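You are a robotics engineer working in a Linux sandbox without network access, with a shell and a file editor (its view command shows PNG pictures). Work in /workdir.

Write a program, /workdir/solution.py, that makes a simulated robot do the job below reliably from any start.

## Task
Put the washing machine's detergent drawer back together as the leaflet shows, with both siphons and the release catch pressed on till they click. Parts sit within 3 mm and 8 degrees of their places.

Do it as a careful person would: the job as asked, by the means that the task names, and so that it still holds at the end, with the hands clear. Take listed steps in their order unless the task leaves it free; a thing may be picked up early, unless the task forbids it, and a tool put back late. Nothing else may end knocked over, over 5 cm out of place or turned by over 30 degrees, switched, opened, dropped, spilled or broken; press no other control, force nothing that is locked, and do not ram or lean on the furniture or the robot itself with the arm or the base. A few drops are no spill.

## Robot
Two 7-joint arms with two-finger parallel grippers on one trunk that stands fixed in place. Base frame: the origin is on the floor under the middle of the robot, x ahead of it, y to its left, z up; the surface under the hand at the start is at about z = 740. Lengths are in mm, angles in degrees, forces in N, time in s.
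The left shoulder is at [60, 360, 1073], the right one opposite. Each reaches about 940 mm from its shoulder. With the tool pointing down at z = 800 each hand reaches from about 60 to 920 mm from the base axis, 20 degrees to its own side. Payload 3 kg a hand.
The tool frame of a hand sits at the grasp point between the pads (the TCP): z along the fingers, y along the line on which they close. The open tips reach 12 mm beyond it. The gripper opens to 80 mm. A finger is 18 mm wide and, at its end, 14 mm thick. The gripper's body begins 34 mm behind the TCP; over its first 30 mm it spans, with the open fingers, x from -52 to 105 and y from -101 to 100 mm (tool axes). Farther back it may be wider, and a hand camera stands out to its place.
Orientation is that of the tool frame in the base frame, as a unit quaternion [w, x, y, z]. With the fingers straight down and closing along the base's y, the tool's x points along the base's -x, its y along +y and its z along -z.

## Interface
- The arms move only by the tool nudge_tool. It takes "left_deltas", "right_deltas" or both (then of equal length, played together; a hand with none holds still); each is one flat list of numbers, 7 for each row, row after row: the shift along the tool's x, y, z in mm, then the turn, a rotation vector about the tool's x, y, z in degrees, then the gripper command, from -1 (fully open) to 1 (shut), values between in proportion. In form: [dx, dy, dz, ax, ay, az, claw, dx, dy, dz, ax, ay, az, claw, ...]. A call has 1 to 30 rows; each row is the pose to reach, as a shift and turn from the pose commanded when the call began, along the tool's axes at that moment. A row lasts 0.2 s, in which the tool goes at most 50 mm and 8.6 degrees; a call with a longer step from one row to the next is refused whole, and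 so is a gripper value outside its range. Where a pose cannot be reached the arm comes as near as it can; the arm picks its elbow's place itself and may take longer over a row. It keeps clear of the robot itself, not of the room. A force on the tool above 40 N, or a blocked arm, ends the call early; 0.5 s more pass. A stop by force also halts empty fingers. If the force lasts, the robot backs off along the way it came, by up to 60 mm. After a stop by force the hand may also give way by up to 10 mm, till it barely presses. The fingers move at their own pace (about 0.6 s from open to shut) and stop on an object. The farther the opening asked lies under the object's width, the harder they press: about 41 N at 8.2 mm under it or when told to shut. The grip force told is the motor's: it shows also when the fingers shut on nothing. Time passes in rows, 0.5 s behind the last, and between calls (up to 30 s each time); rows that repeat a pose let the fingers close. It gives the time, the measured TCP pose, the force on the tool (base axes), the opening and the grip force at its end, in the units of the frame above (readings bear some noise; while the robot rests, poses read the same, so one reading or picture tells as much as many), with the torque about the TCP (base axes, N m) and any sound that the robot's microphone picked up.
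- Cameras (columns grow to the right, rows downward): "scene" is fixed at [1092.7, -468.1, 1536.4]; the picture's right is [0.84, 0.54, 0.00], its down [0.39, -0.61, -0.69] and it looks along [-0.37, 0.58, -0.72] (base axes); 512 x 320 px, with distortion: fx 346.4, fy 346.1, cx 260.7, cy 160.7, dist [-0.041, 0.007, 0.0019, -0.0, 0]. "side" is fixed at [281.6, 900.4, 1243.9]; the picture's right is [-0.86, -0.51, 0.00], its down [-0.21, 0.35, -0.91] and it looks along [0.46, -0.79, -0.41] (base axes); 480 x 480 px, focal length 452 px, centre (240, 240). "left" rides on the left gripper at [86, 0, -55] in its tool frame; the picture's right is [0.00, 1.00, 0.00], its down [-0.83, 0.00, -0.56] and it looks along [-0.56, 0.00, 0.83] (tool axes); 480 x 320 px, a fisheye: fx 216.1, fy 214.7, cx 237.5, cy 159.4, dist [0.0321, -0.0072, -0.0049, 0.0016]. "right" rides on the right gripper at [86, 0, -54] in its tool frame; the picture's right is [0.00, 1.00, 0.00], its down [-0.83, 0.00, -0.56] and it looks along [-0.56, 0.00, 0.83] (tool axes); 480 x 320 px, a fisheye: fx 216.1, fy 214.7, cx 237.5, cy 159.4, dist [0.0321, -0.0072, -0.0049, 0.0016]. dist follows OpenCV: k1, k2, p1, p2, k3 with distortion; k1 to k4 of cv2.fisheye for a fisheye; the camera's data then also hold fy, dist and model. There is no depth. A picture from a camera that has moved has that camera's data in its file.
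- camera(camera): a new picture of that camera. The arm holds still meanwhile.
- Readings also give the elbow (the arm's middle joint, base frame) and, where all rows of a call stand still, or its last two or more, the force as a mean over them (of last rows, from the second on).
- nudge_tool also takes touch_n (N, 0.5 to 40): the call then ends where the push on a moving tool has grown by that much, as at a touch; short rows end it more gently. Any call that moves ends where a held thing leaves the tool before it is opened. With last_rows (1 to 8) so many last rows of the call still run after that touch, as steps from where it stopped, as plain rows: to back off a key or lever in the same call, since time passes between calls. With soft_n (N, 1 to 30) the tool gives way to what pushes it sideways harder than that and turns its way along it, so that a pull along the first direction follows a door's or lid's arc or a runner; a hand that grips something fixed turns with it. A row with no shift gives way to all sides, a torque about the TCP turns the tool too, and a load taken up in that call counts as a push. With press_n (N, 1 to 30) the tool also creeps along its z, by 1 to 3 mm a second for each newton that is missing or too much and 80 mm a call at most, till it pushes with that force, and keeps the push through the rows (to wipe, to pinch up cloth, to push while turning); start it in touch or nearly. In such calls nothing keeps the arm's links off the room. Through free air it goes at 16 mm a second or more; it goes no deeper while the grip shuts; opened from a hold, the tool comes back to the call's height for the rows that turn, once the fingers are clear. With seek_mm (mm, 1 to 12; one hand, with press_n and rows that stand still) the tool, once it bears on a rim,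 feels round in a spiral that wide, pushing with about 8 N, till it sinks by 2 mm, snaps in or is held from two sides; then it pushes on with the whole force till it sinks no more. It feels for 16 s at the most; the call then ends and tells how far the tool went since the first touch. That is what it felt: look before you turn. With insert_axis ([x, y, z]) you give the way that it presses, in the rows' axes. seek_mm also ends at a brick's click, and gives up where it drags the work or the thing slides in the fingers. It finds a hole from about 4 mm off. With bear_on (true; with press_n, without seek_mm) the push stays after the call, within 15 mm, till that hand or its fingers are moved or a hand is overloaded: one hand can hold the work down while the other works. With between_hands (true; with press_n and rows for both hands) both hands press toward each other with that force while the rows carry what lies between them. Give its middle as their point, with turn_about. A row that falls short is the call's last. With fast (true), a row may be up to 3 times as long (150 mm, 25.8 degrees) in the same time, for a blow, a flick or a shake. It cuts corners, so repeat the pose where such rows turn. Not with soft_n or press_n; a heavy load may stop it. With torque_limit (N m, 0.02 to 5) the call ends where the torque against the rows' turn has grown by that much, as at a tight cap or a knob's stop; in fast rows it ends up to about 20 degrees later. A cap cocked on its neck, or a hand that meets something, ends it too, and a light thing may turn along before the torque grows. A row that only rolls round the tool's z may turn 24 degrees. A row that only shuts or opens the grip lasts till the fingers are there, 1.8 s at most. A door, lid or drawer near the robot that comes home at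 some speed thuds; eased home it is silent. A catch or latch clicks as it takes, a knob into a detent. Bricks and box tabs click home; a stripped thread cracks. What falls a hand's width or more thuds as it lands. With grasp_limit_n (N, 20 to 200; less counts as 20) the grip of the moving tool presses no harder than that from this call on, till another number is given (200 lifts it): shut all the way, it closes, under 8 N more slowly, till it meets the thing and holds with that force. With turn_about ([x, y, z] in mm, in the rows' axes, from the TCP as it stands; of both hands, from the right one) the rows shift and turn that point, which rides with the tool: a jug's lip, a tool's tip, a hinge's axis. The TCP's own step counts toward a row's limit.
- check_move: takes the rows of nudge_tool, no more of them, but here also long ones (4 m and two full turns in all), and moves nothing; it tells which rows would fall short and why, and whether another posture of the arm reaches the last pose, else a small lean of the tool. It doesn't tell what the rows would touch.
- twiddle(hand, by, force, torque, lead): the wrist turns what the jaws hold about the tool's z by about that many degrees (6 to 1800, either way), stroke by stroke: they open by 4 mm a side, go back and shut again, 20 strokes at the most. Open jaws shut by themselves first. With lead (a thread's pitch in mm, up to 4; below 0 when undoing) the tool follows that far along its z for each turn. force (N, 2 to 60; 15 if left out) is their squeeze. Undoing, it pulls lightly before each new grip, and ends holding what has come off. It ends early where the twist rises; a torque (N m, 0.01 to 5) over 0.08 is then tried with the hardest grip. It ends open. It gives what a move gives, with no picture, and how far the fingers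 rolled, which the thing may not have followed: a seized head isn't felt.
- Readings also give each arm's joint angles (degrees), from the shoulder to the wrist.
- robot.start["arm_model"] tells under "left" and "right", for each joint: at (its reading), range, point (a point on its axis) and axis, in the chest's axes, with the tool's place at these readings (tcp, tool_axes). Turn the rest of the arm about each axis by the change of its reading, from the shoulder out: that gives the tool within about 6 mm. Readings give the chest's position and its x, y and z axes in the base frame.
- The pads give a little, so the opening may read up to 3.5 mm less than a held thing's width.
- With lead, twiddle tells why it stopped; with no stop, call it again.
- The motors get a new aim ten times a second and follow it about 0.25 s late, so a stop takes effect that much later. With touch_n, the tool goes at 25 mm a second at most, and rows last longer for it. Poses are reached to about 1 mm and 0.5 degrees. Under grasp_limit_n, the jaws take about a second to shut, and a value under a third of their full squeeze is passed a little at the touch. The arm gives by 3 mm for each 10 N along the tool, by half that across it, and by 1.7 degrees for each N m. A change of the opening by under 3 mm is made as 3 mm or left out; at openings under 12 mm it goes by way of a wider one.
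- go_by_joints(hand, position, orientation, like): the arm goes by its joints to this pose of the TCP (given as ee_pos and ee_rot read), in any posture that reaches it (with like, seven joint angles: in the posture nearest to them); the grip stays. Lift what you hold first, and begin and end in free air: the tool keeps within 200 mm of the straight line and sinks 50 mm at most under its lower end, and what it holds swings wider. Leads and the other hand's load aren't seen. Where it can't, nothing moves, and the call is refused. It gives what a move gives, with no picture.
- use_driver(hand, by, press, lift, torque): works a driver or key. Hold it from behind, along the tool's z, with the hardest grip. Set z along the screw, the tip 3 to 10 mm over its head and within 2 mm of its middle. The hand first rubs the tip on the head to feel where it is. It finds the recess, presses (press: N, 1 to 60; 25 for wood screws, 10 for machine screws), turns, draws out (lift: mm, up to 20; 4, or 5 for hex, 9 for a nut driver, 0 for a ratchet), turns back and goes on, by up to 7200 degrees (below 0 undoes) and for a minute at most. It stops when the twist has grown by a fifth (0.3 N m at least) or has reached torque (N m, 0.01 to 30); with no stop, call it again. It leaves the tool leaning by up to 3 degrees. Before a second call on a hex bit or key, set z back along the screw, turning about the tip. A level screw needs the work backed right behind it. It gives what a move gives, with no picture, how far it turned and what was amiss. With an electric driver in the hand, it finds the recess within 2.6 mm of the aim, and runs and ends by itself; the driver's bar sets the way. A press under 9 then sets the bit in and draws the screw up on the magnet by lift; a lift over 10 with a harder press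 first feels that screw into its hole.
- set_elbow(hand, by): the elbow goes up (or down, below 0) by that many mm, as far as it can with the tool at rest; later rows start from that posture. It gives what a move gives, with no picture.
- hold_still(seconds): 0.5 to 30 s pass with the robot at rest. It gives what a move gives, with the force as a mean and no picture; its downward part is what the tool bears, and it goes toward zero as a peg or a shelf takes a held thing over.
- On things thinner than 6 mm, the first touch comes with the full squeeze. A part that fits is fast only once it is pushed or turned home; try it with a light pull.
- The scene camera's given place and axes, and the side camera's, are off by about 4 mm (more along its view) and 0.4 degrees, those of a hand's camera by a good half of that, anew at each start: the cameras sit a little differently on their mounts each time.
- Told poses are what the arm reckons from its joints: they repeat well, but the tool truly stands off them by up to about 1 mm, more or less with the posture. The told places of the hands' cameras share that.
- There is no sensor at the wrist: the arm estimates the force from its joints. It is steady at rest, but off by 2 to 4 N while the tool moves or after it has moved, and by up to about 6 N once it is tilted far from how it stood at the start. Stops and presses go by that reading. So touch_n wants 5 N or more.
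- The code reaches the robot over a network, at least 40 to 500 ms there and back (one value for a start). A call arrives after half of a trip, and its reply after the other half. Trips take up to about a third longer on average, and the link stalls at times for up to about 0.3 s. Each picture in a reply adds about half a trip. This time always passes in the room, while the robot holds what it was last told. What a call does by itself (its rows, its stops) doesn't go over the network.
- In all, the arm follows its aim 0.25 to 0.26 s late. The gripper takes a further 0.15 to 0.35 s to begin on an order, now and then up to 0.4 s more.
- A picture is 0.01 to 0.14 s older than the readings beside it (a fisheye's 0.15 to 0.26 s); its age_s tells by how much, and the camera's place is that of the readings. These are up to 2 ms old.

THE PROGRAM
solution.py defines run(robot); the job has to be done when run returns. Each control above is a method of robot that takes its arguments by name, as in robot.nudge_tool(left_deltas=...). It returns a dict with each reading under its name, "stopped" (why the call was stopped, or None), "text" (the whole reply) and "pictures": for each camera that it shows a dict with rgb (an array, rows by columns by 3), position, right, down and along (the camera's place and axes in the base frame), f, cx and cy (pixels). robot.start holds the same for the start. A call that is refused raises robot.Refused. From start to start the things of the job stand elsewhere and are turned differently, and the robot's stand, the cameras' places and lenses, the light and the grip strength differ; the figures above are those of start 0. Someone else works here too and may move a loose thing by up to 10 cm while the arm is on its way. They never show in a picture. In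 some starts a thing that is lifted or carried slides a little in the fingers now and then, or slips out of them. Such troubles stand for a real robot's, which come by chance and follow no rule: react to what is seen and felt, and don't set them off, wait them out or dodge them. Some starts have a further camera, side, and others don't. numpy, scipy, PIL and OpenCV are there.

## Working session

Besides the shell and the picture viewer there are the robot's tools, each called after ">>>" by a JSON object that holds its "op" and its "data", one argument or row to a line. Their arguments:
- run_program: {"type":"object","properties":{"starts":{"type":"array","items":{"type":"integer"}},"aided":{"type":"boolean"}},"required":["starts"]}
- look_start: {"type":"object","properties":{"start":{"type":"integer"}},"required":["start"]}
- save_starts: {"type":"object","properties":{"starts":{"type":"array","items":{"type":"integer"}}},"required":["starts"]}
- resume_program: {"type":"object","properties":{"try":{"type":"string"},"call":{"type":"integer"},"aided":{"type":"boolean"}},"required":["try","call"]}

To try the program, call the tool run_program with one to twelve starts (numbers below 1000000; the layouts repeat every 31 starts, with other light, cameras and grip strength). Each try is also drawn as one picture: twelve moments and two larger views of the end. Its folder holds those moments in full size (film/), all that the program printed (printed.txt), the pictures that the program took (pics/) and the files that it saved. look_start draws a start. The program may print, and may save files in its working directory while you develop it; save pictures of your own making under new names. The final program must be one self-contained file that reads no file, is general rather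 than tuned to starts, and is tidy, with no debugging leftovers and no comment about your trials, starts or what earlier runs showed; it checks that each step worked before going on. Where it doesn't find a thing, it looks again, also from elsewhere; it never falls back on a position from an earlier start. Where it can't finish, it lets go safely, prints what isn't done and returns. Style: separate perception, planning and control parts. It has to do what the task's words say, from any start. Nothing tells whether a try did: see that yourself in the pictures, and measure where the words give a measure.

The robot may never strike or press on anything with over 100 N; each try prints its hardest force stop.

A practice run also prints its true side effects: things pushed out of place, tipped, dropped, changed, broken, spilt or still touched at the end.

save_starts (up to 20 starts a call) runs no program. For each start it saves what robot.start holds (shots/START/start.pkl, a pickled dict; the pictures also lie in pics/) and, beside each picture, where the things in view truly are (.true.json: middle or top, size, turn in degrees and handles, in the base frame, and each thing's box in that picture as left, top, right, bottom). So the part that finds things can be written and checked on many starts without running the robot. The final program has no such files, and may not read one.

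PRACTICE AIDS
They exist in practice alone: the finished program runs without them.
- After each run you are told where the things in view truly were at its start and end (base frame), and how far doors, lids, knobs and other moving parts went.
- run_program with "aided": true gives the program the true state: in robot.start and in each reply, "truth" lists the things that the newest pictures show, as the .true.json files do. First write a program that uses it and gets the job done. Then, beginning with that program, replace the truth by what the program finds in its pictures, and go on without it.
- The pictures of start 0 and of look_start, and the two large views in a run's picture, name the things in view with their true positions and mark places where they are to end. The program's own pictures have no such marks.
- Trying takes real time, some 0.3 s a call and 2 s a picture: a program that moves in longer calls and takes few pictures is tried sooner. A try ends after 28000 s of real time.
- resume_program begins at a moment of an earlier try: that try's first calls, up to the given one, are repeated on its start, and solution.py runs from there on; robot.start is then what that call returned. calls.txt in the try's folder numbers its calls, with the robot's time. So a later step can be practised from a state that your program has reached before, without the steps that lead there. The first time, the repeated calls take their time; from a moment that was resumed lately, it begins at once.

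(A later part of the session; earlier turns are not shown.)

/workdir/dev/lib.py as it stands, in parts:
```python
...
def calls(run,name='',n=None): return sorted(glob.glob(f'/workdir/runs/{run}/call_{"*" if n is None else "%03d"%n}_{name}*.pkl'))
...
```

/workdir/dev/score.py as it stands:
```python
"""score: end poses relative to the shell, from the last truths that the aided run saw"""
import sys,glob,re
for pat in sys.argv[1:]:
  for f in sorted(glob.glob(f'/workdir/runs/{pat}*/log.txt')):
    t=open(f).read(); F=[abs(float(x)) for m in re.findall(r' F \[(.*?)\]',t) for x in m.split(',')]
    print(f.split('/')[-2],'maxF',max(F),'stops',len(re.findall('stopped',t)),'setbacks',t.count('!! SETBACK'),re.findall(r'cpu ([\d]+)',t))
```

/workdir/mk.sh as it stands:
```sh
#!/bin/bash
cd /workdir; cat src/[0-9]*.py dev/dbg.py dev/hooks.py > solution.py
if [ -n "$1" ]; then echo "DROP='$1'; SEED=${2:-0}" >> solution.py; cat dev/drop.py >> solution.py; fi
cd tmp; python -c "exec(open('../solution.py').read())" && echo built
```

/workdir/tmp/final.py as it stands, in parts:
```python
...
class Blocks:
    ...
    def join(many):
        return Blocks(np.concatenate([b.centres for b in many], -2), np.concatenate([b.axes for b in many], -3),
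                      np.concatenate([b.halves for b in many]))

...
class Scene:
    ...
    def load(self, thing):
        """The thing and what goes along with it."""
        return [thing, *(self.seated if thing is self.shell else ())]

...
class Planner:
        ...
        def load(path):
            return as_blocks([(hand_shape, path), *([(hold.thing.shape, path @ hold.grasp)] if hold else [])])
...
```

>>> {"op": "run_program", "data": {
  "starts": [200,201,202,203,204,205,206,207,208,209,210,211]
}}

```text
start 200: the program ran to its end; ended at 781 s after 424 calls; force stops 0; side effects: none; picture: runs/022_start200/film.png
truly, at the start (base frame, mm): detergent drawer shell middle [661.0, 80.0, 760.0], turned -77.0 degrees; liquid gate middle [785.0, -185.0, 774.0], turned -85.0 degrees; fluff sieve middle [792.0, -255.0, 774.0], turned -85.0 degrees; tab basket middle [646.0, -399.0, 767.0], turned -135.0 degrees; siphon cover middle [719.0, 271.0, 750.0], turned 4.0 degrees; front panel middle [747.0, 498.0, 773.0], turned 123.0 degrees; blue siphon middle [851.0, 122.0, 749.0], turned -74.0 degrees; green siphon middle [596.0, -278.0, 749.0], turned 55.0 degrees; release catch middle [771.0, -354.0, 751.0], turned 96.0 degrees; slotted block middle [788.0, -220.0, 750.0], turned -85.0 degrees
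truly, at the end (base frame, mm): detergent drawer shell middle [554.0, -11.0, 760.0], turned -61.0 degrees; liquid gate middle [514.0, -39.0, 772.0], turned -61.0 degrees; fluff sieve middle [641.0, -67.0, 772.0], turned -61.0 degrees; tab basket middle [561.0, 79.0, 771.0], turned -62.0 degrees; siphon cover middle [544.0, 10.0, 784.0], turned -61.0 degrees; front panel middle [492.0, 104.0, 774.0], turned -61.0 degrees; blue siphon middle [522.0, 49.0, 759.0], turned -37.0 degrees; green siphon middle [565.0, -30.0, 759.0], turned 4.0 degrees; release catch middle [602.0, -98.0, 779.0], turned 119.0 degrees
The drawer is put together.

start 201: the program ran to its end; ended at 758 s after 443 calls; force stops 0; side effects: none; picture: runs/022_start201/film.png
truly, at the start (base frame, mm): detergent drawer shell middle [774.0, -16.0, 760.0], turned -89.0 degrees; liquid gate middle [782.0, -204.0, 774.0], turned -80.0 degrees; fluff sieve middle [794.0, -273.0, 774.0], turned -80.0 degrees; tab basket middle [817.0, -400.0, 767.0], turned -51.0 degrees; siphon cover middle [833.0, 308.0, 750.0], turned 85.0 degrees; front panel middle [676.0, 360.0, 773.0], turned 108.0 degrees; blue siphon middle [666.0, 233.0, 749.0], turned -20.0 degrees; green siphon middle [710.0, 149.0, 749.0], turned 85.0 degrees; release catch middle [588.0, -153.0, 751.0], turned 2.0 degrees; slotted block middle [788.0, -239.0, 750.0], turned -80.0 degrees
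truly, at the end (base frame, mm): detergent drawer shell middle [467.0, 65.0, 760.0], turned -88.0 degrees; liquid gate middle [418.0, 58.0, 773.0], turned 92.0 degrees; fluff sieve middle [519.0, -24.0, 772.0], turned -88.0 degrees; tab basket middle [514.0, 141.0, 771.0], turned 92.0 degrees; siphon cover middle [466.0, 88.0, 784.0], turned 92.0 degrees; front panel middle [463.0, 194.0, 774.0], turned -88.0 degrees; blue siphon middle [465.0, 132.0, 759.0], turned -67.0 degrees; green siphon middle [467.0, 43.0, 759.0], turned -179.0 degrees; release catch middle [469.0, -35.0, 779.0], turned 92.0 degrees
The drawer is put together.

start 202: the program ran to its end; ended at 680 s after 412 calls; force stops 0; side effects: none; picture: runs/022_start202/film.png
truly, at the start (base frame, mm): detergent drawer shell middle [548.0, 98.0, 760.0], turned 163.0 degrees; liquid gate middle [692.0, -112.0, 774.0], turned -67.0 degrees; fluff sieve middle [720.0, -177.0, 774.0], turned -67.0 degrees; tab basket middle [802.0, -119.0, 767.0], turned 79.0 degrees; siphon cover middle [795.0, 278.0, 750.0], turned 43.0 degrees; front panel middle [618.0, 517.0, 773.0], turned -78.0 degrees; blue siphon middle [647.0, 386.0, 749.0], turned -14.0 degrees; green siphon middle [550.0, -179.0, 749.0], turned 29.0 degrees; release catch middle [853.0, -14.0, 751.0], turned -92.0 degrees; slotted block middle [706.0, -145.0, 750.0], turned -67.0 degrees
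truly, at the end (base frame, mm): detergent drawer shell middle [548.0, 98.0, 760.0], turned 163.0 degrees; liquid gate middle [557.0, 147.0, 772.0], turned -17.0 degrees; fluff sieve middle [447.0, 78.0, 772.0], turned -17.0 degrees; tab basket middle [607.0, 29.0, 771.0], turned 163.0 degrees; siphon cover middle [569.0, 91.0, 784.0], turned -17.0 degrees; front panel middle [673.0, 60.0, 774.0], turned 163.0 degrees; blue siphon middle [613.0, 78.0, 759.0], turned -1.0 degrees; green siphon middle [527.0, 105.0, 759.0], turned -130.0 degrees; release catch middle [453.0, 128.0, 779.0], turned 163.0 degrees
The drawer is put together.

start 203: the program ran to its end; ended at 885 s after 465 calls; force stops 1, the hardest at 40 N; side effects: none; picture: runs/022_start203/film.png
truly, at the start (base frame, mm): detergent drawer shell middle [637.0, -117.0, 760.0], turned -20.0 degrees; liquid gate middle [786.0, -315.0, 774.0], turned -89.0 degrees; fluff sieve middle [787.0, -385.0, 774.0], turned -89.0 degrees; tab basket middle [896.0, -389.0, 767.0], turned 3.0 degrees; siphon cover middle [688.0, 112.0, 750.0], turned -13.0 degrees; front panel middle [682.0, 208.0, 773.0], turned -83.0 degrees; blue siphon middle [730.0, 351.0, 749.0], turned 57.0 degrees; green siphon middle [692.0, -323.0, 749.0], turned -168.0 degrees; release catch middle [853.0, -170.0, 751.0], turned 155.0 degrees; slotted block middle [787.0, -350.0, 750.0], turned -89.0 degrees
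truly, at the end (base frame, mm): detergent drawer shell middle [557.0, -116.0, 760.0], turned -35.0 degrees; liquid gate middle [534.0, -159.0, 772.0], turned -35.0 degrees; fluff sieve middle [660.0, -128.0, 772.0], turned -35.0 degrees; tab basket middle [524.0, -33.0, 771.0], turned 145.0 degrees; siphon cover middle [539.0, -103.0, 784.0], turned -35.0 degrees; front panel middle [451.0, -41.0, 774.0], turned -35.0 degrees; blue siphon middle [502.0, -77.0, 759.0], turned -14.0 degrees; green siphon middle [576.0, -129.0, 759.0], turned -13.0 degrees; release catch middle [639.0, -173.0, 779.0], turned -35.0 degrees
The drawer is put together.

start 204: the program ran to its end; ended at 766 s after 434 calls; force stops 0; side effects: none; picture: runs/022_start204/film.png
truly, at the start (base frame, mm): detergent drawer shell middle [650.0, 19.0, 760.0], turned -44.0 degrees; liquid gate middle [684.0, -213.0, 774.0], turned -122.0 degrees; fluff sieve middle [647.0, -272.0, 774.0], turned -122.0 degrees; tab basket middle [621.0, -360.0, 767.0], turned -11.0 degrees; siphon cover middle [918.0, 370.0, 750.0], turned 48.0 degrees; front panel middle [702.0, 304.0, 773.0], turned 178.0 degrees; blue siphon middle [583.0, 370.0, 749.0], turned 66.0 degrees; green siphon middle [870.0, -119.0, 749.0], turned -176.0 degrees; release catch middle [832.0, -235.0, 751.0], turned -99.0 degrees; slotted block middle [666.0, -243.0, 750.0], turned -122.0 degrees
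truly, at the end (base frame, mm): detergent drawer shell middle [557.0, 7.0, 760.0], turned -59.0 degrees; liquid gate middle [517.0, -23.0, 772.0], turned -59.0 degrees; fluff sieve middle [644.0, -46.0, 772.0], turned -59.0 degrees; tab basket middle [561.0, 96.0, 771.0], turned -59.0 degrees; siphon cover middle [545.0, 26.0, 784.0], turned -59.0 degrees; front panel middle [490.0, 119.0, 774.0], turned -59.0 degrees; blue siphon middle [522.0, 65.0, 759.0], turned -36.0 degrees; green siphon middle [568.0, -12.0, 759.0], turned 141.0 degrees; release catch middle [608.0, -79.0, 779.0], turned -60.0 degrees; slotted block middle [666.0, -243.0, 750.0], turned -122.0 degrees
The drawer is put together.

start 205: the program ran to its end; ended at 766 s after 400 calls; force stops 0; side effects: none; picture: runs/022_start205/film.png
truly, at the start (base frame, mm): detergent drawer shell middle [603.0, 53.0, 760.0], turned 170.0 degrees; liquid gate middle [710.0, -209.0, 774.0], turned -83.0 degrees; fluff sieve middle [718.0, -279.0, 774.0], turned -83.0 degrees; tab basket middle [803.0, -65.0, 767.0], turned -157.0 degrees; siphon cover middle [866.0, 378.0, 750.0], turned -6.0 degrees; front panel middle [553.0, 480.0, 773.0], turned 77.0 degrees; blue siphon middle [804.0, 236.0, 749.0], turned -80.0 degrees; green siphon middle [641.0, -74.0, 749.0], turned 147.0 degrees; release catch middle [721.0, -410.0, 751.0], turned 154.0 degrees; slotted block middle [714.0, -244.0, 750.0], turned -83.0 degrees
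truly, at the end (base frame, mm): detergent drawer shell middle [507.0, 99.0, 760.0], turned -174.0 degrees; liquid gate middle [497.0, 148.0, 772.0], turned 5.0 degrees; fluff sieve middle [421.0, 41.0, 773.0], turned 6.0 degrees; tab basket middle [588.0, 57.0, 771.0], turned -174.0 degrees; siphon cover middle [530.0, 102.0, 784.0], turned -174.0 degrees; front panel middle [637.0, 112.0, 774.0], turned -174.0 degrees; blue siphon middle [574.0, 106.0, 759.0], turned 27.0 degrees; release catch middle [408.0, 89.0, 779.0], turned -174.0 degrees
The drawer is put together.

start 206: the program ran to its end; ended at 648 s after 397 calls; force stops 0; side effects: none; picture: runs/022_start206/film.png
truly, at the start (base frame, mm): detergent drawer shell middle [703.0, -78.0, 760.0], turned 81.0 degrees; liquid gate middle [770.0, -275.0, 774.0], turned -88.0 degrees; fluff sieve middle [773.0, -345.0, 774.0], turned -88.0 degrees; tab basket middle [533.0, -242.0, 767.0], turned -69.0 degrees; siphon cover middle [651.0, 372.0, 750.0], turned 136.0 degrees; front panel middle [738.0, 154.0, 773.0], turned 143.0 degrees; blue siphon middle [835.0, -148.0, 749.0], turned 4.0 degrees; green siphon middle [619.0, -440.0, 749.0], turned 87.0 degrees; release catch middle [850.0, -299.0, 751.0], turned -59.0 degrees; slotted block middle [771.0, -310.0, 750.0], turned -88.0 degrees
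truly, at the end (base frame, mm): detergent drawer shell middle [539.0, -6.0, 760.0], turned 50.0 degrees; liquid gate middle [580.0, -34.0, 772.0], turned 50.0 degrees; fluff sieve middle [559.0, 94.0, 772.0], turned 50.0 degrees; tab basket middle [453.0, -33.0, 771.0], turned 51.0 degrees; siphon cover middle [525.0, -23.0, 784.0], turned -129.0 degrees; front panel middle [456.0, -107.0, 774.0], turned 50.0 degrees; blue siphon middle [496.0, -59.0, 759.0], turned -40.0 degrees; green siphon middle [553.0, 11.0, 759.0], turned 51.0 degrees; release catch middle [603.0, 70.0, 779.0], turned 50.0 degrees
The drawer is put together.

start 207: the program ran to its end; ended at 757 s after 439 calls; force stops 0; side effects: none; picture: runs/022_start207/film.png
truly, at the start (base frame, mm): detergent drawer shell middle [608.0, -42.0, 760.0], turned -82.0 degrees; liquid gate middle [845.0, -174.0, 774.0], turned -95.0 degrees; fluff sieve middle [838.0, -244.0, 774.0], turned -95.0 degrees; tab basket middle [553.0, -285.0, 767.0], turned 35.0 degrees; siphon cover middle [822.0, 274.0, 750.0], turned 87.0 degrees; front panel middle [734.0, 429.0, 773.0], turned -179.0 degrees; blue siphon middle [764.0, 123.0, 749.0], turned -177.0 degrees; green siphon middle [696.0, -357.0, 749.0], turned -87.0 degrees; release catch middle [641.0, -231.0, 751.0], turned 63.0 degrees; slotted block middle [842.0, -209.0, 750.0], turned -95.0 degrees
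truly, at the end (base frame, mm): detergent drawer shell middle [608.0, -40.0, 760.0], turned -83.0 degrees; liquid gate middle [560.0, -52.0, 772.0], turned -83.0 degrees; fluff sieve middle [668.0, -125.0, 772.0], turned -83.0 degrees; tab basket middle [647.0, 41.0, 771.0], turned -82.0 degrees; siphon cover middle [605.0, -18.0, 784.0], turned -83.0 degrees; front panel middle [592.0, 89.0, 774.0], turned -83.0 degrees; blue siphon middle [600.0, 27.0, 759.0], turned 70.0 degrees; green siphon middle [611.0, -63.0, 759.0], turned -102.0 degrees; release catch middle [621.0, -139.0, 779.0], turned 97.0 degrees
The drawer is put together.

start 208: the program ran to its end; ended at 735 s after 433 calls; force stops 0; side effects: none; picture: runs/022_start208/film.png
truly, at the start (base frame, mm): detergent drawer shell middle [762.0, -36.0, 760.0], turned -74.0 degrees; liquid gate middle [810.0, -245.0, 774.0], turned -91.0 degrees; fluff sieve middle [808.0, -315.0, 774.0], turned -91.0 degrees; tab basket middle [528.0, -238.0, 767.0], turned -62.0 degrees; siphon cover middle [649.0, 229.0, 750.0], turned 106.0 degrees; front panel middle [718.0, 408.0, 773.0], turned 119.0 degrees; blue siphon middle [797.0, 183.0, 749.0], turned -71.0 degrees; green siphon middle [628.0, -332.0, 749.0], turned 111.0 degrees; release catch middle [598.0, 63.0, 751.0], turned -121.0 degrees; slotted block middle [809.0, -280.0, 750.0], turned -91.0 degrees
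truly, at the end (base frame, mm): detergent drawer shell middle [461.0, -34.0, 760.0], turned -89.0 degrees; liquid gate middle [412.0, -41.0, 772.0], turned 92.0 degrees; fluff sieve middle [512.0, -123.0, 772.0], turned -88.0 degrees; tab basket middle [508.0, 44.0, 771.0], turned 91.0 degrees; siphon cover middle [461.0, -11.0, 784.0], turned 91.0 degrees; front panel middle [457.0, 96.0, 774.0], turned -89.0 degrees; blue siphon middle [459.0, 34.0, 759.0], turned 18.0 degrees; green siphon middle [461.0, -56.0, 759.0], turned -96.0 degrees; release catch middle [463.0, -133.0, 779.0], turned -88.0 degrees
The drawer is put together.

start 209: the program ran to its end; ended at 899 s after 482 calls; force stops 0; side effects: none; picture: runs/022_start209/film.png
truly, at the start (base frame, mm): detergent drawer shell middle [584.0, 2.0, 760.0], turned -127.0 degrees; liquid gate middle [784.0, -198.0, 774.0], turned -91.0 degrees; fluff sieve middle [782.0, -268.0, 774.0], turned -91.0 degrees; tab basket middle [569.0, -211.0, 767.0], turned 7.0 degrees; siphon cover middle [779.0, 169.0, 750.0], turned 87.0 degrees; front panel middle [654.0, 488.0, 773.0], turned 43.0 degrees; blue siphon middle [688.0, 233.0, 749.0], turned 161.0 degrees; green siphon middle [796.0, -30.0, 749.0], turned 176.0 degrees; release catch middle [901.0, -172.0, 751.0], turned -95.0 degrees; slotted block middle [783.0, -233.0, 750.0], turned -91.0 degrees
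truly, at the end (base frame, mm): detergent drawer shell middle [526.0, 5.0, 760.0], turned -157.0 degrees; liquid gate middle [502.0, 48.0, 772.0], turned 23.0 degrees; fluff sieve middle [461.0, -76.0, 772.0], turned 23.0 degrees; tab basket middle [614.0, -12.0, 771.0], turned 23.0 degrees; siphon cover middle [546.0, 14.0, 784.0], turned 23.0 degrees; front panel middle [646.0, 56.0, 774.0], turned -157.0 degrees; blue siphon middle [588.0, 31.0, 759.0], turned 90.0 degrees; green siphon middle [505.0, -4.0, 759.0], turned -45.0 degrees; release catch middle [434.0, -34.0, 779.0], turned 23.0 degrees
The drawer is put together.

start 210: the program ran to its end; ended at 718 s after 444 calls; force stops 0; side effects: none; picture: runs/022_start210/film.png
truly, at the start (base frame, mm): detergent drawer shell middle [743.0, 29.0, 760.0], turned -98.0 degrees; liquid gate middle [731.0, -208.0, 774.0], turned -124.0 degrees; fluff sieve middle [693.0, -266.0, 774.0], turned -124.0 degrees; tab basket middle [892.0, -207.0, 767.0], turned -166.0 degrees; siphon cover middle [838.0, 311.0, 750.0], turned -105.0 degrees; front panel middle [831.0, 504.0, 773.0], turned -178.0 degrees; blue siphon middle [867.0, -18.0, 749.0], turned 134.0 degrees; green siphon middle [613.0, 69.0, 749.0], turned -110.0 degrees; release catch middle [731.0, -420.0, 751.0], turned 45.0 degrees
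truly, at the end (base frame, mm): detergent drawer shell middle [503.0, -136.0, 760.0], turned -113.0 degrees; liquid gate middle [455.0, -122.0, 772.0], turned 68.0 degrees; fluff sieve middle [513.0, -238.0, 772.0], turned -112.0 degrees; tab basket middle [578.0, -84.0, 771.0], turned 68.0 degrees; siphon cover middle [511.0, -114.0, 784.0], turned -113.0 degrees; front panel middle [553.0, -15.0, 774.0], turned -113.0 degrees; green siphon middle [494.0, -156.0, 759.0], turned 68.0 degrees; release catch middle [464.0, -228.0, 779.0], turned 67.0 degrees
The drawer is put together.

start 211: the program ran to its end; ended at 743 s after 461 calls; force stops 0; side effects: none; picture: runs/022_start211/film.png
truly, at the start (base frame, mm): detergent drawer shell middle [716.0, -49.0, 760.0], turned 26.0 degrees; liquid gate middle [774.0, -334.0, 774.0], turned -79.0 degrees; fluff sieve middle [787.0, -402.0, 774.0], turned -79.0 degrees; tab basket middle [568.0, -250.0, 767.0], turned -78.0 degrees; siphon cover middle [754.0, 406.0, 750.0], turned -2.0 degrees; front panel middle [692.0, 215.0, 773.0], turned 175.0 degrees; blue siphon middle [784.0, 335.0, 749.0], turned 166.0 degrees; green siphon middle [568.0, -346.0, 749.0], turned 138.0 degrees; release catch middle [902.0, -264.0, 751.0], turned 23.0 degrees; slotted block middle [780.0, -368.0, 750.0], turned -79.0 degrees
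truly, at the end (base frame, mm): detergent drawer shell middle [536.0, -38.0, 760.0], turned -5.0 degrees; liquid gate middle [537.0, -88.0, 772.0], turned -5.0 degrees; fluff sieve middle [630.0, 3.0, 772.0], turned -4.0 degrees; tab basket middle [464.0, 16.0, 771.0], turned -5.0 degrees; siphon cover middle [513.0, -37.0, 784.0], turned -4.0 degrees; front panel middle [406.0, -28.0, 774.0], turned -5.0 degrees; blue siphon middle [468.0, -33.0, 759.0], turned 62.0 degrees; green siphon middle [558.0, -40.0, 759.0], turned -28.0 degrees; release catch middle [635.0, -46.0, 779.0], turned -4.0 degrees
The drawer is put together.
```

```bash
cd /workdir && grep -n "LAST\|log(\|pickle\|open(" solution.py; head -3 runs/022_start203/calls.txt | cut -c1-250; grep -n -i "stop" runs/022_start203/calls.txt | cut -c1-260; ls runs/022_start203/pics | wc -l
```

```text
499:        logs = np.log(smooth + 0.03)
1 3.9 s go_by_joints
2 4.9 s nudge_tool
3 6.8 s go_by_joints
214
```

```bash
cd /workdir && python - <<'E'
import glob,json,re
L=[l.split() for l in open('runs/022_start203/calls.txt')]
cams=[l for l in L if l[3]=='camera']
print(len(cams), sorted(glob.glob('runs/022_start203/pics/*.json'))[:6])
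fs=sorted(glob.glob('runs/022_start203/pics/*.json'))
print(open(fs[5]).read()[:400])
out=[]
for f,c in zip([f for f in fs if not f.split('/')[-1].startswith('000')],cams):
    j=json.load(open(f)); out.append(f"{f.split('/')[-1][:5]}@{c[0]}:{[round(x) for x in j['position']]}".replace(' ',''))
print(' '.join(out))
E
```

```text
103 ['runs/022_start203/pics/000_left.json', 'runs/022_start203/pics/000_right.json', 'runs/022_start203/pics/000_scene.json', 'runs/022_start203/pics/000_side.json', 'runs/022_start203/pics/006_left.json', 'runs/022_start203/pics/010_left.json']
{"position": [662.4, 455.9, 1066.1], "right": [0.9065, 0.4222, -0.0006], "down": [0.3492, -0.7491, 0.563], "along": [0.2373, -0.5106, -0.8264], "f": 216.1, "cx": 237.5, "cy": 159.4, "fy": 214.7, "dist": [0.0321, -0.0072, -0.0049, 0.0016], "model": "fisheye", "age_s": 0.215}
006_l@5:[316,428,1096] 010_l@8:[662,456,1066] 013_l@11:[645,228,1065] 017_l@14:[656,2,1066] 021_l@17:[395,98,1066] 025_r@20:[314,-431,1093] 028_r@23:[664,-458,1064] 032_r@26:[645,-230,1064] 036_r@29:[654,-2,1063] 039_r@32:[395,-100,1064] 047_r@38:[586,-190,876] 052_r@42:[747,-229,992] 056_r@45:[501,-40,992] 064_l@51:[593,-106,877] 068_l@54:[592,-107,832] 073_l@58:[584,-33,839] 081_l@65:[584,-34,879] 087_l@70:[802,478,835] 095_l@75:[681,275,856] 098_l@78:[682,274,812] 106_l@84:[719,469,829] 114_l@91:[719,470,856] 117_l@94:[722,496,809] 121_l@97:[723,494,763] 127_l@102:[724,394,888] 135_l@109:[723,393,911] 140_l@114:[635,378,868] 144_l@117:[636,379,823] 152_l@124:[548,-7,869] 153_r@125:[714,-201,912] 155_l@127:[548,-7,856] 156_r@128:[714,-201,912] 172_l@143:[548,-8,872] 173_r@144:[714,-201,912] 183_r@153:[548,-362,834] 187_r@156:[613,-343,854] 190_r@159:[613,-342,809] 197_r@165:[559,-330,826] 204_r@172:[559,-329,852] 210_r@177:[652,-499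,805] 213_r@180:[653,-498,760] 219_r@185:[605,-409,887] 226_r@192:[606,-409,913] 232_r@197:[526,-442,866] 235_r@200:[526,-443,820] 243_r@208:[526,-200,867] 244_l@209:[426,129,940] 247_r@211:[527,-198,856] 248_l@212:[426,129,940] 262_r@226:[527,-199,870] 263_l@227:[426,129,940] 274_l@237:[749,184,863] 277_l@240:[749,184,818] 285_l@247:[624,-59,875] 286_r@248:[615,-396,949] 288_l@250:[623,-60,863] 289_r@251:[615,-396,949] 299_l@260:[622,-59,897] 300_r@261:[615,-396,949] 310_r@271:[919,-201,881] 314_r@274:[920,-201,836] 321_r@281:[579,-133,894] 322_l@282:[762,40,927] 324_r@284:[581,-133,884] 325_l@285:[762,40,927] 338_r@297:[580,-134,910] 339_l@298:[762,40,927] 346_r@305:[701,-388,898] 350_r@308:[701,-388,853] 357_r@315:[612,-201,906] 358_l@316:[509,129,972] 360_r@318:[611,-200,896] 361_l@319:[509,129,972] 377_r@334:[611,-200,897] 378_l@335:[509,129,972] 385_r@342:[700,-321,897] 388_r@345:[700,-318,853] 397_r@353:[486,-230,907] 398_l@354:[383,98,973] 400_r@356:[486,-229,893] 401_l@357:[383,98,973] 410_r@366:[486,-230,894] 411_l@367:[383,98,973] 419_r@374:[795,-396,860] 422_r@377:[796,-396,814] 428_r@383:[630,-506,833] 435_r@390:[631,-508,860] 441_r@395:[506,-463,888] 444_r@398:[507,-464,842] 451_r@405:[475,-102,901] 452_l@406:[443,257,968] 454_r@408:[476,-102,889] 455_l@409:[443,257,968] 470_r@423:[476,-103,891] 471_l@424:[443,257,968] 481_l@434:[765,225,898] 484_l@437:[765,225,853] 492_l@444:[494,32,911] 493_r@445:[665,-166,944] 495_l@447:[494,32,899] 496_r@448:[665,-166,944] 506_l@458:[493,30,901] 507_r@459:[665,-166,944]
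```

View /workdir/runs/022_start203/film.png

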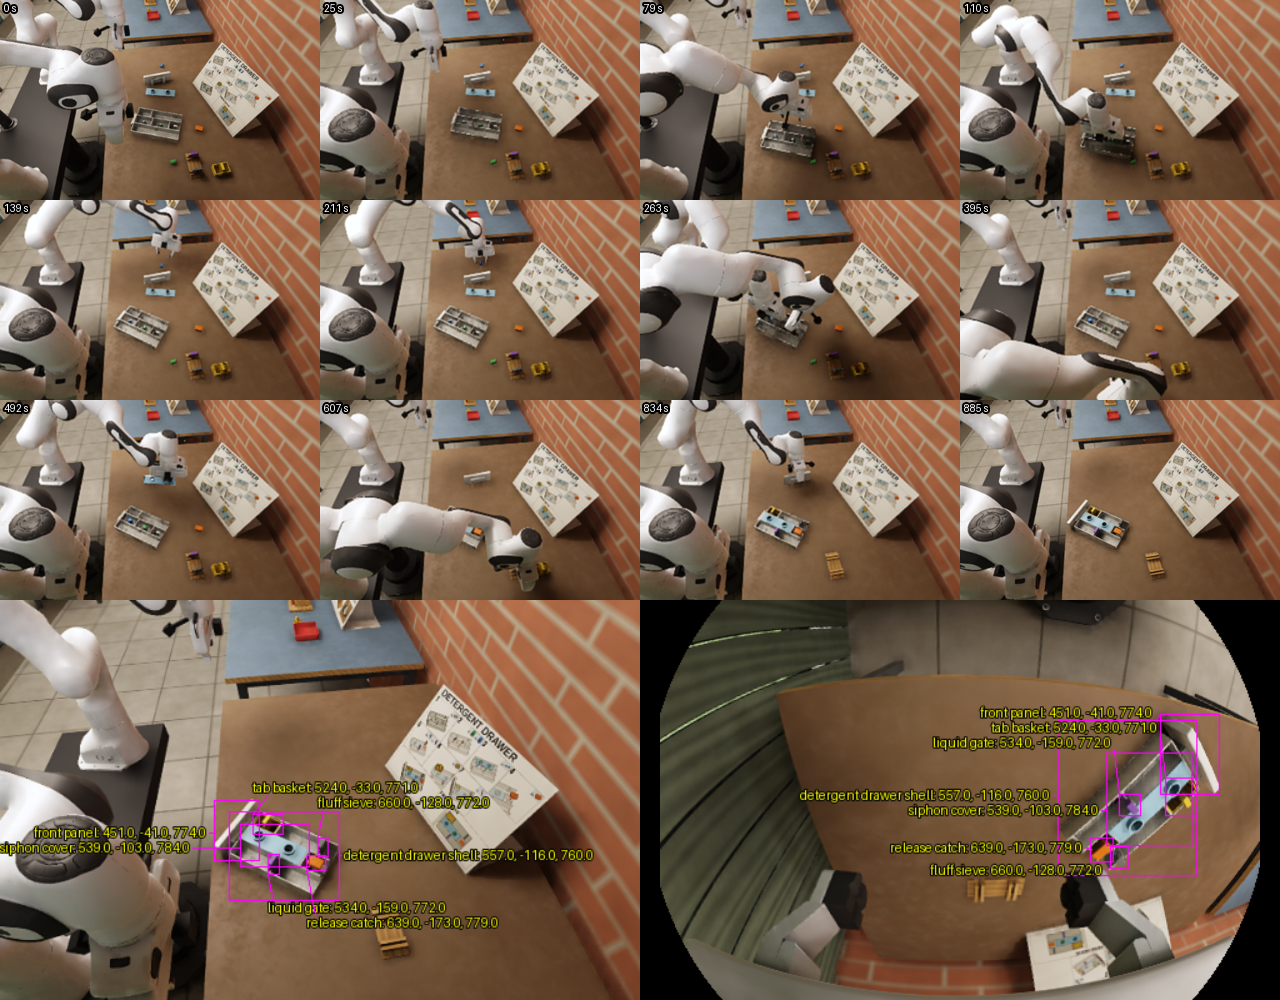

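```bash
cd /workdir && cp solution.py tmp/final_v1.py && python dev/score.py 019 020 021 | awk '{printf "%s ",$3}'; ./mk.sh
```

```text
21.2 23.6 21.0 20.8 23.6 21.1 19.5 21.8 17.9 19.5 25.9 31.3 22.9 24.6 21.7 21.1 20.0 20.3 22.0 22.7 20.0 18.0 23.2 23.7 23.6 24.8 25.0 26.0 27.2 19.5 built
```

>>> {"op": "run_program", "data": {
  "starts": [203,212,213,214,215,216,217,218,219,220,221,222]
}}

```text
start 203: the program ran to its end; ended at 1159 s after 578 calls; force stops 0; side effects: none; picture: runs/023_start203/film.png
truly, at the start (base frame, mm): detergent drawer shell middle [637.0, -117.0, 760.0], turned -20.0 degrees; liquid gate middle [786.0, -315.0, 774.0], turned -89.0 degrees; fluff sieve middle [787.0, -385.0, 774.0], turned -89.0 degrees; tab basket middle [896.0, -389.0, 767.0], turned 3.0 degrees; siphon cover middle [688.0, 112.0, 750.0], turned -13.0 degrees; front panel middle [682.0, 208.0, 773.0], turned -83.0 degrees; blue siphon middle [730.0, 351.0, 749.0], turned 57.0 degrees; green siphon middle [692.0, -323.0, 749.0], turned -168.0 degrees; release catch middle [853.0, -170.0, 751.0], turned 155.0 degrees; slotted block middle [787.0, -350.0, 750.0], turned -89.0 degrees
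truly, at the end (base frame, mm): detergent drawer shell middle [576.0, -99.0, 760.0], turned -35.0 degrees; liquid gate middle [552.0, -143.0, 772.0], turned -35.0 degrees; fluff sieve middle [678.0, -111.0, 772.0], turned -35.0 degrees; tab basket middle [542.0, -16.0, 771.0], turned 145.0 degrees; siphon cover middle [556.0, -85.0, 784.0], turned -35.0 degrees; front panel middle [471.0, -23.0, 774.0], turned -35.0 degrees; blue siphon middle [521.0, -60.0, 759.0], turned -57.0 degrees; green siphon middle [594.0, -112.0, 759.0], turned -58.0 degrees; release catch middle [657.0, -156.0, 779.0], turned -35.0 degrees
The drawer is put together.

start 212: the program ran to its end; ended at 749 s after 449 calls; force stops 0; side effects: none; picture: runs/023_start212/film.png
truly, at the start (base frame, mm): detergent drawer shell middle [612.0, 48.0, 760.0], turned 90.0 degrees; liquid gate middle [780.0, -185.0, 774.0], turned -90.0 degrees; fluff sieve middle [780.0, -255.0, 774.0], turned -90.0 degrees; tab basket middle [769.0, -108.0, 767.0], turned -97.0 degrees; siphon cover middle [641.0, 254.0, 750.0], turned 7.0 degrees; front panel middle [570.0, 463.0, 773.0], turned -11.0 degrees; blue siphon middle [637.0, 364.0, 749.0], turned -67.0 degrees; green siphon middle [687.0, -152.0, 749.0], turned 177.0 degrees; release catch middle [851.0, -286.0, 751.0], turned -15.0 degrees; slotted block middle [780.0, -220.0, 750.0], turned -90.0 degrees
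truly, at the end (base frame, mm): detergent drawer shell middle [517.0, -6.0, 760.0], turned 74.0 degrees; liquid gate middle [566.0, -14.0, 772.0], turned 74.0 degrees; fluff sieve middle [495.0, 95.0, 772.0], turned 74.0 degrees; tab basket middle [450.0, -65.0, 771.0], turned 74.0 degrees; siphon cover middle [512.0, -28.0, 784.0], turned -106.0 degrees; front panel middle [482.0, -131.0, 774.0], turned 74.0 degrees; blue siphon middle [499.0, -71.0, 759.0], turned 96.0 degrees; green siphon middle [523.0, 16.0, 759.0], turned 107.0 degrees; release catch middle [545.0, 90.0, 779.0], turned 74.0 degrees
The drawer is put together.

start 213: the program ran to its end; ended at 1013 s after 473 calls; force stops 0; side effects: none; picture: runs/023_start213/film.png
truly, at the start (base frame, mm): detergent drawer shell middle [581.0, -17.0, 760.0], turned 169.0 degrees; liquid gate middle [865.0, -309.0, 774.0], turned -126.0 degrees; fluff sieve middle [824.0, -365.0, 774.0], turned -126.0 degrees; tab basket middle [859.0, -560.0, 767.0], turned 159.0 degrees; siphon cover middle [860.0, 380.0, 750.0], turned 117.0 degrees; front panel middle [557.0, 322.0, 773.0], turned 106.0 degrees; blue siphon middle [642.0, 242.0, 749.0], turned -88.0 degrees; green siphon middle [821.0, -115.0, 749.0], turned 141.0 degrees; release catch middle [626.0, -286.0, 751.0], turned -39.0 degrees
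truly, at the end (base frame, mm): detergent drawer shell middle [523.0, 16.0, 760.0], turned 94.0 degrees; liquid gate middle [572.0, 25.0, 772.0], turned 95.0 degrees; fluff sieve middle [467.0, 102.0, 772.0], turned 95.0 degrees; tab basket middle [480.0, -63.0, 771.0], turned -85.0 degrees; siphon cover middle [525.0, -7.0, 784.0], turned -85.0 degrees; front panel middle [533.0, -114.0, 774.0], turned 94.0 degrees; blue siphon middle [528.0, -52.0, 759.0], turned 106.0 degrees; green siphon middle [521.0, 38.0, 759.0], turned -111.0 degrees; release catch middle [516.0, 115.0, 779.0], turned -86.0 degrees
The drawer is put together.

start 214: the program ran to its end; ended at 745 s after 448 calls; force stops 0; side effects: none; picture: runs/023_start214/film.png
truly, at the start (base frame, mm): detergent drawer shell middle [649.0, -91.0, 760.0], turned 85.0 degrees; liquid gate middle [792.0, -106.0, 774.0], turned -93.0 degrees; fluff sieve middle [788.0, -176.0, 774.0], turned -93.0 degrees; tab basket middle [884.0, -326.0, 767.0], turned 67.0 degrees; siphon cover middle [825.0, 375.0, 750.0], turned 63.0 degrees; front panel middle [549.0, 427.0, 773.0], turned 147.0 degrees; blue siphon middle [753.0, 208.0, 749.0], turned -121.0 degrees; green siphon middle [869.0, -37.0, 749.0], turned -137.0 degrees; release catch middle [483.0, -198.0, 751.0], turned -57.0 degrees; slotted block middle [790.0, -141.0, 750.0], turned -93.0 degrees
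truly, at the end (base frame, mm): detergent drawer shell middle [501.0, 54.0, 760.0], turned 100.0 degrees; liquid gate middle [549.0, 69.0, 772.0], turned -79.0 degrees; fluff sieve middle [436.0, 135.0, 772.0], turned 100.0 degrees; tab basket middle [466.0, -28.0, 771.0], turned -80.0 degrees; siphon cover middle [505.0, 32.0, 784.0], turned 100.0 degrees; front panel middle [524.0, -74.0, 774.0], turned 100.0 degrees; blue siphon middle [513.0, -12.0, 759.0], turned -102.0 degrees; green siphon middle [497.0, 76.0, 759.0], turned -55.0 degrees; release catch middle [483.0, 153.0, 779.0], turned -79.0 degrees
The drawer is put together.

start 215: the program ran to its end; ended at 818 s after 423 calls; force stops 0; side effects: none; picture: runs/023_start215/film.png
truly, at the start (base frame, mm): detergent drawer shell middle [665.0, 226.0, 760.0], turned 37.0 degrees; liquid gate middle [823.0, -92.0, 774.0], turned -118.0 degrees; fluff sieve middle [790.0, -154.0, 774.0], turned -118.0 degrees; tab basket middle [602.0, -279.0, 767.0], turned -161.0 degrees; siphon cover middle [857.0, 270.0, 750.0], turned -90.0 degrees; front panel middle [657.0, 513.0, 773.0], turned 74.0 degrees; blue siphon middle [854.0, 398.0, 749.0], turned 110.0 degrees; green siphon middle [681.0, -8.0, 749.0], turned -50.0 degrees; release catch middle [727.0, -362.0, 751.0], turned -160.0 degrees; slotted block middle [806.0, -123.0, 750.0], turned -118.0 degrees
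truly, at the end (base frame, mm): detergent drawer shell middle [499.0, 36.0, 760.0], turned 82.0 degrees; liquid gate middle [548.0, 35.0, 772.0], turned 82.0 degrees; fluff sieve middle [462.0, 132.0, 773.0], turned 82.0 degrees; tab basket middle [440.0, -33.0, 771.0], turned -98.0 degrees; siphon cover middle [496.0, 13.0, 784.0], turned 82.0 degrees; front panel middle [481.0, -92.0, 774.0], turned 82.0 degrees; blue siphon middle [490.0, -31.0, 759.0], turned 104.0 degrees; green siphon middle [502.0, 58.0, 759.0], turned 106.0 degrees; release catch middle [512.0, 135.0, 779.0], turned -98.0 degrees
The drawer is put together.

start 216: the program ran to its end; ended at 797 s after 482 calls; force stops 0; side effects: none; picture: runs/023_start216/film.png
truly, at the start (base frame, mm): detergent drawer shell middle [657.0, 15.0, 760.0], turned 13.0 degrees; liquid gate middle [812.0, -159.0, 774.0], turned -114.0 degrees; fluff sieve middle [783.0, -222.0, 774.0], turned -114.0 degrees; tab basket middle [817.0, -420.0, 767.0], turned 150.0 degrees; siphon cover middle [539.0, 378.0, 750.0], turned 109.0 degrees; front panel middle [698.0, 364.0, 773.0], turned 5.0 degrees; blue siphon middle [535.0, 165.0, 749.0], turned 118.0 degrees; green siphon middle [658.0, -297.0, 749.0], turned -37.0 degrees; release catch middle [709.0, -231.0, 751.0], turned 107.0 degrees; slotted block middle [797.0, -190.0, 750.0], turned -114.0 degrees
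truly, at the end (base frame, mm): detergent drawer shell middle [536.0, -61.0, 760.0], turned 12.0 degrees; liquid gate middle [552.0, -107.0, 772.0], turned 12.0 degrees; fluff sieve middle [615.0, 7.0, 772.0], turned 12.0 degrees; tab basket middle [452.0, -29.0, 771.0], turned -168.0 degrees; siphon cover middle [514.0, -65.0, 784.0], turned 12.0 degrees; front panel middle [409.0, -88.0, 774.0], turned 12.0 degrees; blue siphon middle [470.0, -75.0, 759.0], turned -11.0 degrees; green siphon middle [558.0, -56.0, 759.0], turned 25.0 degrees; release catch middle [633.0, -40.0, 779.0], turned -167.0 degrees
The drawer is put together.

start 217: the program ran to its end; ended at 788 s after 427 calls; force stops 0; side effects: none; picture: runs/023_start217/film.png
truly, at the start (base frame, mm): detergent drawer shell middle [635.0, 102.0, 760.0], turned 53.0 degrees; liquid gate middle [793.0, -187.0, 774.0], turned -87.0 degrees; fluff sieve middle [797.0, -256.0, 774.0], turned -87.0 degrees; tab basket middle [735.0, -95.0, 767.0], turned -4.0 degrees; siphon cover middle [852.0, 434.0, 750.0], turned 12.0 degrees; front panel middle [660.0, 330.0, 773.0], turned -123.0 degrees; blue siphon middle [873.0, 58.0, 749.0], turned -135.0 degrees; green siphon middle [670.0, -240.0, 749.0], turned 70.0 degrees; release catch middle [658.0, -181.0, 751.0], turned -128.0 degrees; slotted block middle [795.0, -221.0, 750.0], turned -87.0 degrees
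truly, at the end (base frame, mm): detergent drawer shell middle [519.0, -4.0, 760.0], turned 68.0 degrees; liquid gate middle [566.0, -17.0, 772.0], turned 68.0 degrees; fluff sieve middle [507.0, 99.0, 772.0], turned 68.0 degrees; tab basket middle [445.0, -57.0, 771.0], turned 68.0 degrees; siphon cover middle [510.0, -25.0, 784.0], turned 68.0 degrees; front panel middle [470.0, -125.0, 774.0], turned 68.0 degrees; blue siphon middle [493.0, -67.0, 759.0], turned 47.0 degrees; green siphon middle [527.0, 16.0, 759.0], turned 69.0 degrees; release catch middle [556.0, 88.0, 779.0], turned -112.0 degrees
The drawer is put together.

start 218: the program ran to its end; ended at 1019 s after 477 calls; force stops 0; side effects: none; picture: runs/023_start218/film.png
truly, at the start (base frame, mm): detergent drawer shell middle [540.0, -203.0, 760.0], turned -79.0 degrees; liquid gate middle [817.0, -219.0, 774.0], turned -79.0 degrees; fluff sieve middle [830.0, -288.0, 774.0], turned -79.0 degrees; tab basket middle [583.0, -527.0, 767.0], turned 99.0 degrees; siphon cover middle [793.0, 231.0, 750.0], turned 173.0 degrees; front panel middle [512.0, 266.0, 773.0], turned 71.0 degrees; blue siphon middle [643.0, 171.0, 749.0], turned -166.0 degrees; green siphon middle [764.0, 107.0, 749.0], turned 77.0 degrees; release catch middle [725.0, -166.0, 751.0], turned -122.0 degrees; slotted block middle [823.0, -253.0, 750.0], turned -79.0 degrees
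truly, at the end (base frame, mm): detergent drawer shell middle [480.0, -130.0, 760.0], turned -95.0 degrees; liquid gate middle [431.0, -132.0, 772.0], turned 85.0 degrees; fluff sieve middle [521.0, -224.0, 773.0], turned -95.0 degrees; tab basket middle [535.0, -59.0, 771.0], turned 85.0 degrees; siphon cover middle [482.0, -108.0, 784.0], turned -95.0 degrees; front panel middle [491.0, 0.0, 774.0], turned -95.0 degrees; blue siphon middle [486.0, -62.0, 759.0], turned -26.0 degrees; green siphon middle [478.0, -152.0, 759.0], turned 85.0 degrees; release catch middle [472.0, -229.0, 779.0], turned -95.0 degrees
The drawer is put together.

start 219: the program ran to its end; ended at 882 s after 463 calls; force stops 0; side effects: none; picture: runs/023_start219/film.png
truly, at the start (base frame, mm): detergent drawer shell middle [740.0, 71.0, 760.0], turned 170.0 degrees; liquid gate middle [803.0, -88.0, 774.0], turned -81.0 degrees; fluff sieve middle [814.0, -157.0, 774.0], turned -81.0 degrees; tab basket middle [650.0, -374.0, 767.0], turned -113.0 degrees; siphon cover middle [756.0, 360.0, 750.0], turned -99.0 degrees; front panel middle [529.0, 434.0, 773.0], turned -105.0 degrees; blue siphon middle [873.0, 255.0, 749.0], turned 58.0 degrees; green siphon middle [609.0, -195.0, 749.0], turned 61.0 degrees; release catch middle [540.0, -15.0, 751.0], turned 79.0 degrees
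truly, at the end (base frame, mm): detergent drawer shell middle [506.0, 163.0, 760.0], turned -174.0 degrees; liquid gate middle [495.0, 212.0, 772.0], turned 6.0 degrees; fluff sieve middle [420.0, 105.0, 772.0], turned 6.0 degrees; tab basket middle [587.0, 122.0, 771.0], turned 6.0 degrees; siphon cover middle [529.0, 166.0, 784.0], turned -174.0 degrees; front panel middle [636.0, 176.0, 774.0], turned -174.0 degrees; blue siphon middle [573.0, 170.0, 759.0], turned 170.0 degrees; green siphon middle [484.0, 161.0, 759.0], turned -50.0 degrees; release catch middle [407.0, 153.0, 779.0], turned -173.0 degrees
The drawer is put together.

start 220: the program ran to its end; ended at 622 s after 398 calls; force stops 0; side effects: none; picture: runs/023_start220/film.png
truly, at the start (base frame, mm): detergent drawer shell middle [736.0, 7.0, 760.0], turned 45.0 degrees; liquid gate middle [777.0, -277.0, 774.0], turned -74.0 degrees; fluff sieve middle [797.0, -344.0, 774.0], turned -74.0 degrees; tab basket middle [567.0, -270.0, 767.0], turned -141.0 degrees; siphon cover middle [828.0, 292.0, 750.0], turned 21.0 degrees; front panel middle [693.0, 455.0, 773.0], turned 155.0 degrees; blue siphon middle [673.0, 260.0, 749.0], turned 6.0 degrees; green siphon middle [682.0, -379.0, 749.0], turned 4.0 degrees; release catch middle [839.0, -182.0, 751.0], turned 12.0 degrees; slotted block middle [787.0, -310.0, 750.0], turned -74.0 degrees
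truly, at the end (base frame, mm): detergent drawer shell middle [522.0, 16.0, 760.0], turned 90.0 degrees; liquid gate middle [571.0, 22.0, 772.0], turned -90.0 degrees; fluff sieve middle [473.0, 107.0, 772.0], turned 90.0 degrees; tab basket middle [473.0, -60.0, 771.0], turned -89.0 degrees; siphon cover middle [522.0, -6.0, 784.0], turned 90.0 degrees; front panel middle [522.0, -114.0, 774.0], turned 90.0 degrees; blue siphon middle [522.0, -52.0, 759.0], turned 0.0 degrees; green siphon middle [522.0, 38.0, 759.0], turned -91.0 degrees; release catch middle [522.0, 116.0, 779.0], turned 91.0 degrees
The drawer is put together.

start 221: the program ran to its end; ended at 697 s after 408 calls; force stops 0; side effects: none; picture: runs/023_start221/film.png
truly, at the start (base frame, mm): detergent drawer shell middle [633.0, 205.0, 760.0], turned 47.0 degrees; liquid gate middle [737.0, -111.0, 774.0], turned -113.0 degrees; fluff sieve middle [709.0, -176.0, 774.0], turned -113.0 degrees; tab basket middle [637.0, -11.0, 767.0], turned -117.0 degrees; siphon cover middle [842.0, 338.0, 750.0], turned 82.0 degrees; front panel middle [611.0, 539.0, 773.0], turned -62.0 degrees; blue siphon middle [695.0, 449.0, 749.0], turned -152.0 degrees; green siphon middle [785.0, 18.0, 749.0], turned -21.0 degrees; release catch middle [829.0, -58.0, 751.0], turned 67.0 degrees; slotted block middle [723.0, -143.0, 750.0], turned -113.0 degrees
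truly, at the end (base frame, mm): detergent drawer shell middle [460.0, 55.0, 760.0], turned 91.0 degrees; liquid gate middle [508.0, 62.0, 772.0], turned -89.0 degrees; fluff sieve middle [409.0, 144.0, 772.0], turned 92.0 degrees; tab basket middle [414.0, -22.0, 771.0], turned 92.0 degrees; siphon cover middle [460.0, 33.0, 784.0], turned 92.0 degrees; front panel middle [464.0, -75.0, 774.0], turned 91.0 degrees; blue siphon middle [462.0, -13.0, 759.0], turned 2.0 degrees; green siphon middle [459.0, 77.0, 759.0], turned -20.0 degrees; release catch middle [457.0, 154.0, 779.0], turned 92.0 degrees
The drawer is put together.

start 222: the program ran to its end; ended at 714 s after 441 calls; force stops 0; side effects: none; picture: runs/023_start222/film.png
truly, at the start (base frame, mm): detergent drawer shell middle [613.0, 23.0, 760.0], turned -15.0 degrees; liquid gate middle [818.0, -261.0, 774.0], turned -82.0 degrees; fluff sieve middle [827.0, -331.0, 774.0], turned -82.0 degrees; tab basket middle [727.0, -178.0, 767.0], turned -59.0 degrees; siphon cover middle [710.0, 234.0, 750.0], turned 163.0 degrees; front panel middle [579.0, 390.0, 773.0], turned -20.0 degrees; blue siphon middle [828.0, 88.0, 749.0], turned 151.0 degrees; green siphon middle [871.0, -116.0, 749.0], turned -18.0 degrees; release catch middle [814.0, -181.0, 751.0], turned -48.0 degrees; slotted block middle [823.0, -296.0, 750.0], turned -82.0 degrees
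truly, at the end (base frame, mm): detergent drawer shell middle [537.0, 7.0, 760.0], turned -45.0 degrees; liquid gate middle [506.0, -32.0, 772.0], turned -45.0 degrees; fluff sieve middle [635.0, -22.0, 772.0], turned -45.0 degrees; tab basket middle [518.0, 95.0, 771.0], turned -45.0 degrees; siphon cover middle [521.0, 23.0, 784.0], turned 135.0 degrees; front panel middle [445.0, 99.0, 774.0], turned -45.0 degrees; blue siphon middle [489.0, 55.0, 759.0], turned -67.0 degrees; green siphon middle [553.0, -8.0, 759.0], turned -46.0 degrees; release catch middle [608.0, -63.0, 779.0], turned -45.0 degrees
The drawer is put together.
```

```bash
cd /workdir; ./sb 023; python dev/score.py 023 | awk '{printf "%s ",$3}'; echo; grep -h "^-- push_home" runs/023_*/log.txt | grep -c False; grep -c "== insert" runs/023_*/log.txt | cut -d: -f2 | paste -sd' '; awk '/== insert/{p=1} p&&/ F \[/{ if (match($0,/F \[[^]]*\]/)) {s=substr($0,RSTART+3,RLENGTH-4); split(s,a,","); if (a[3]+0>24) print FILENAME, $0}}' runs/023_start203/log.txt | cut -c1-200
```

```text
023_start203: shell is not where it was;4 fingers missed the basket
023_start212: release catch lies otherwise than it seemed
023_start213: blue siphon is not where it was
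023_start214: basket is not where it was
023_start215: 
023_start216: cover is not where it was;front panel slipped out of the fingers
023_start217: release catch is not where it was
023_start218: blue siphon slipped out of the fingers;front panel slipped out of the fingers
023_start219: green siphon slipped out of the fingers;green siphon is not where it was;cover slipped out of the fingers
023_start220: 
023_start221: 
023_start222: blue siphon is not where it was
23.5 19.7 25.0 23.4 22.8 22.0 19.6 23.6 25.7 21.7 20.4 19.4 
0
8 8 8 8 8 9 8 9 10 8 8 8
```

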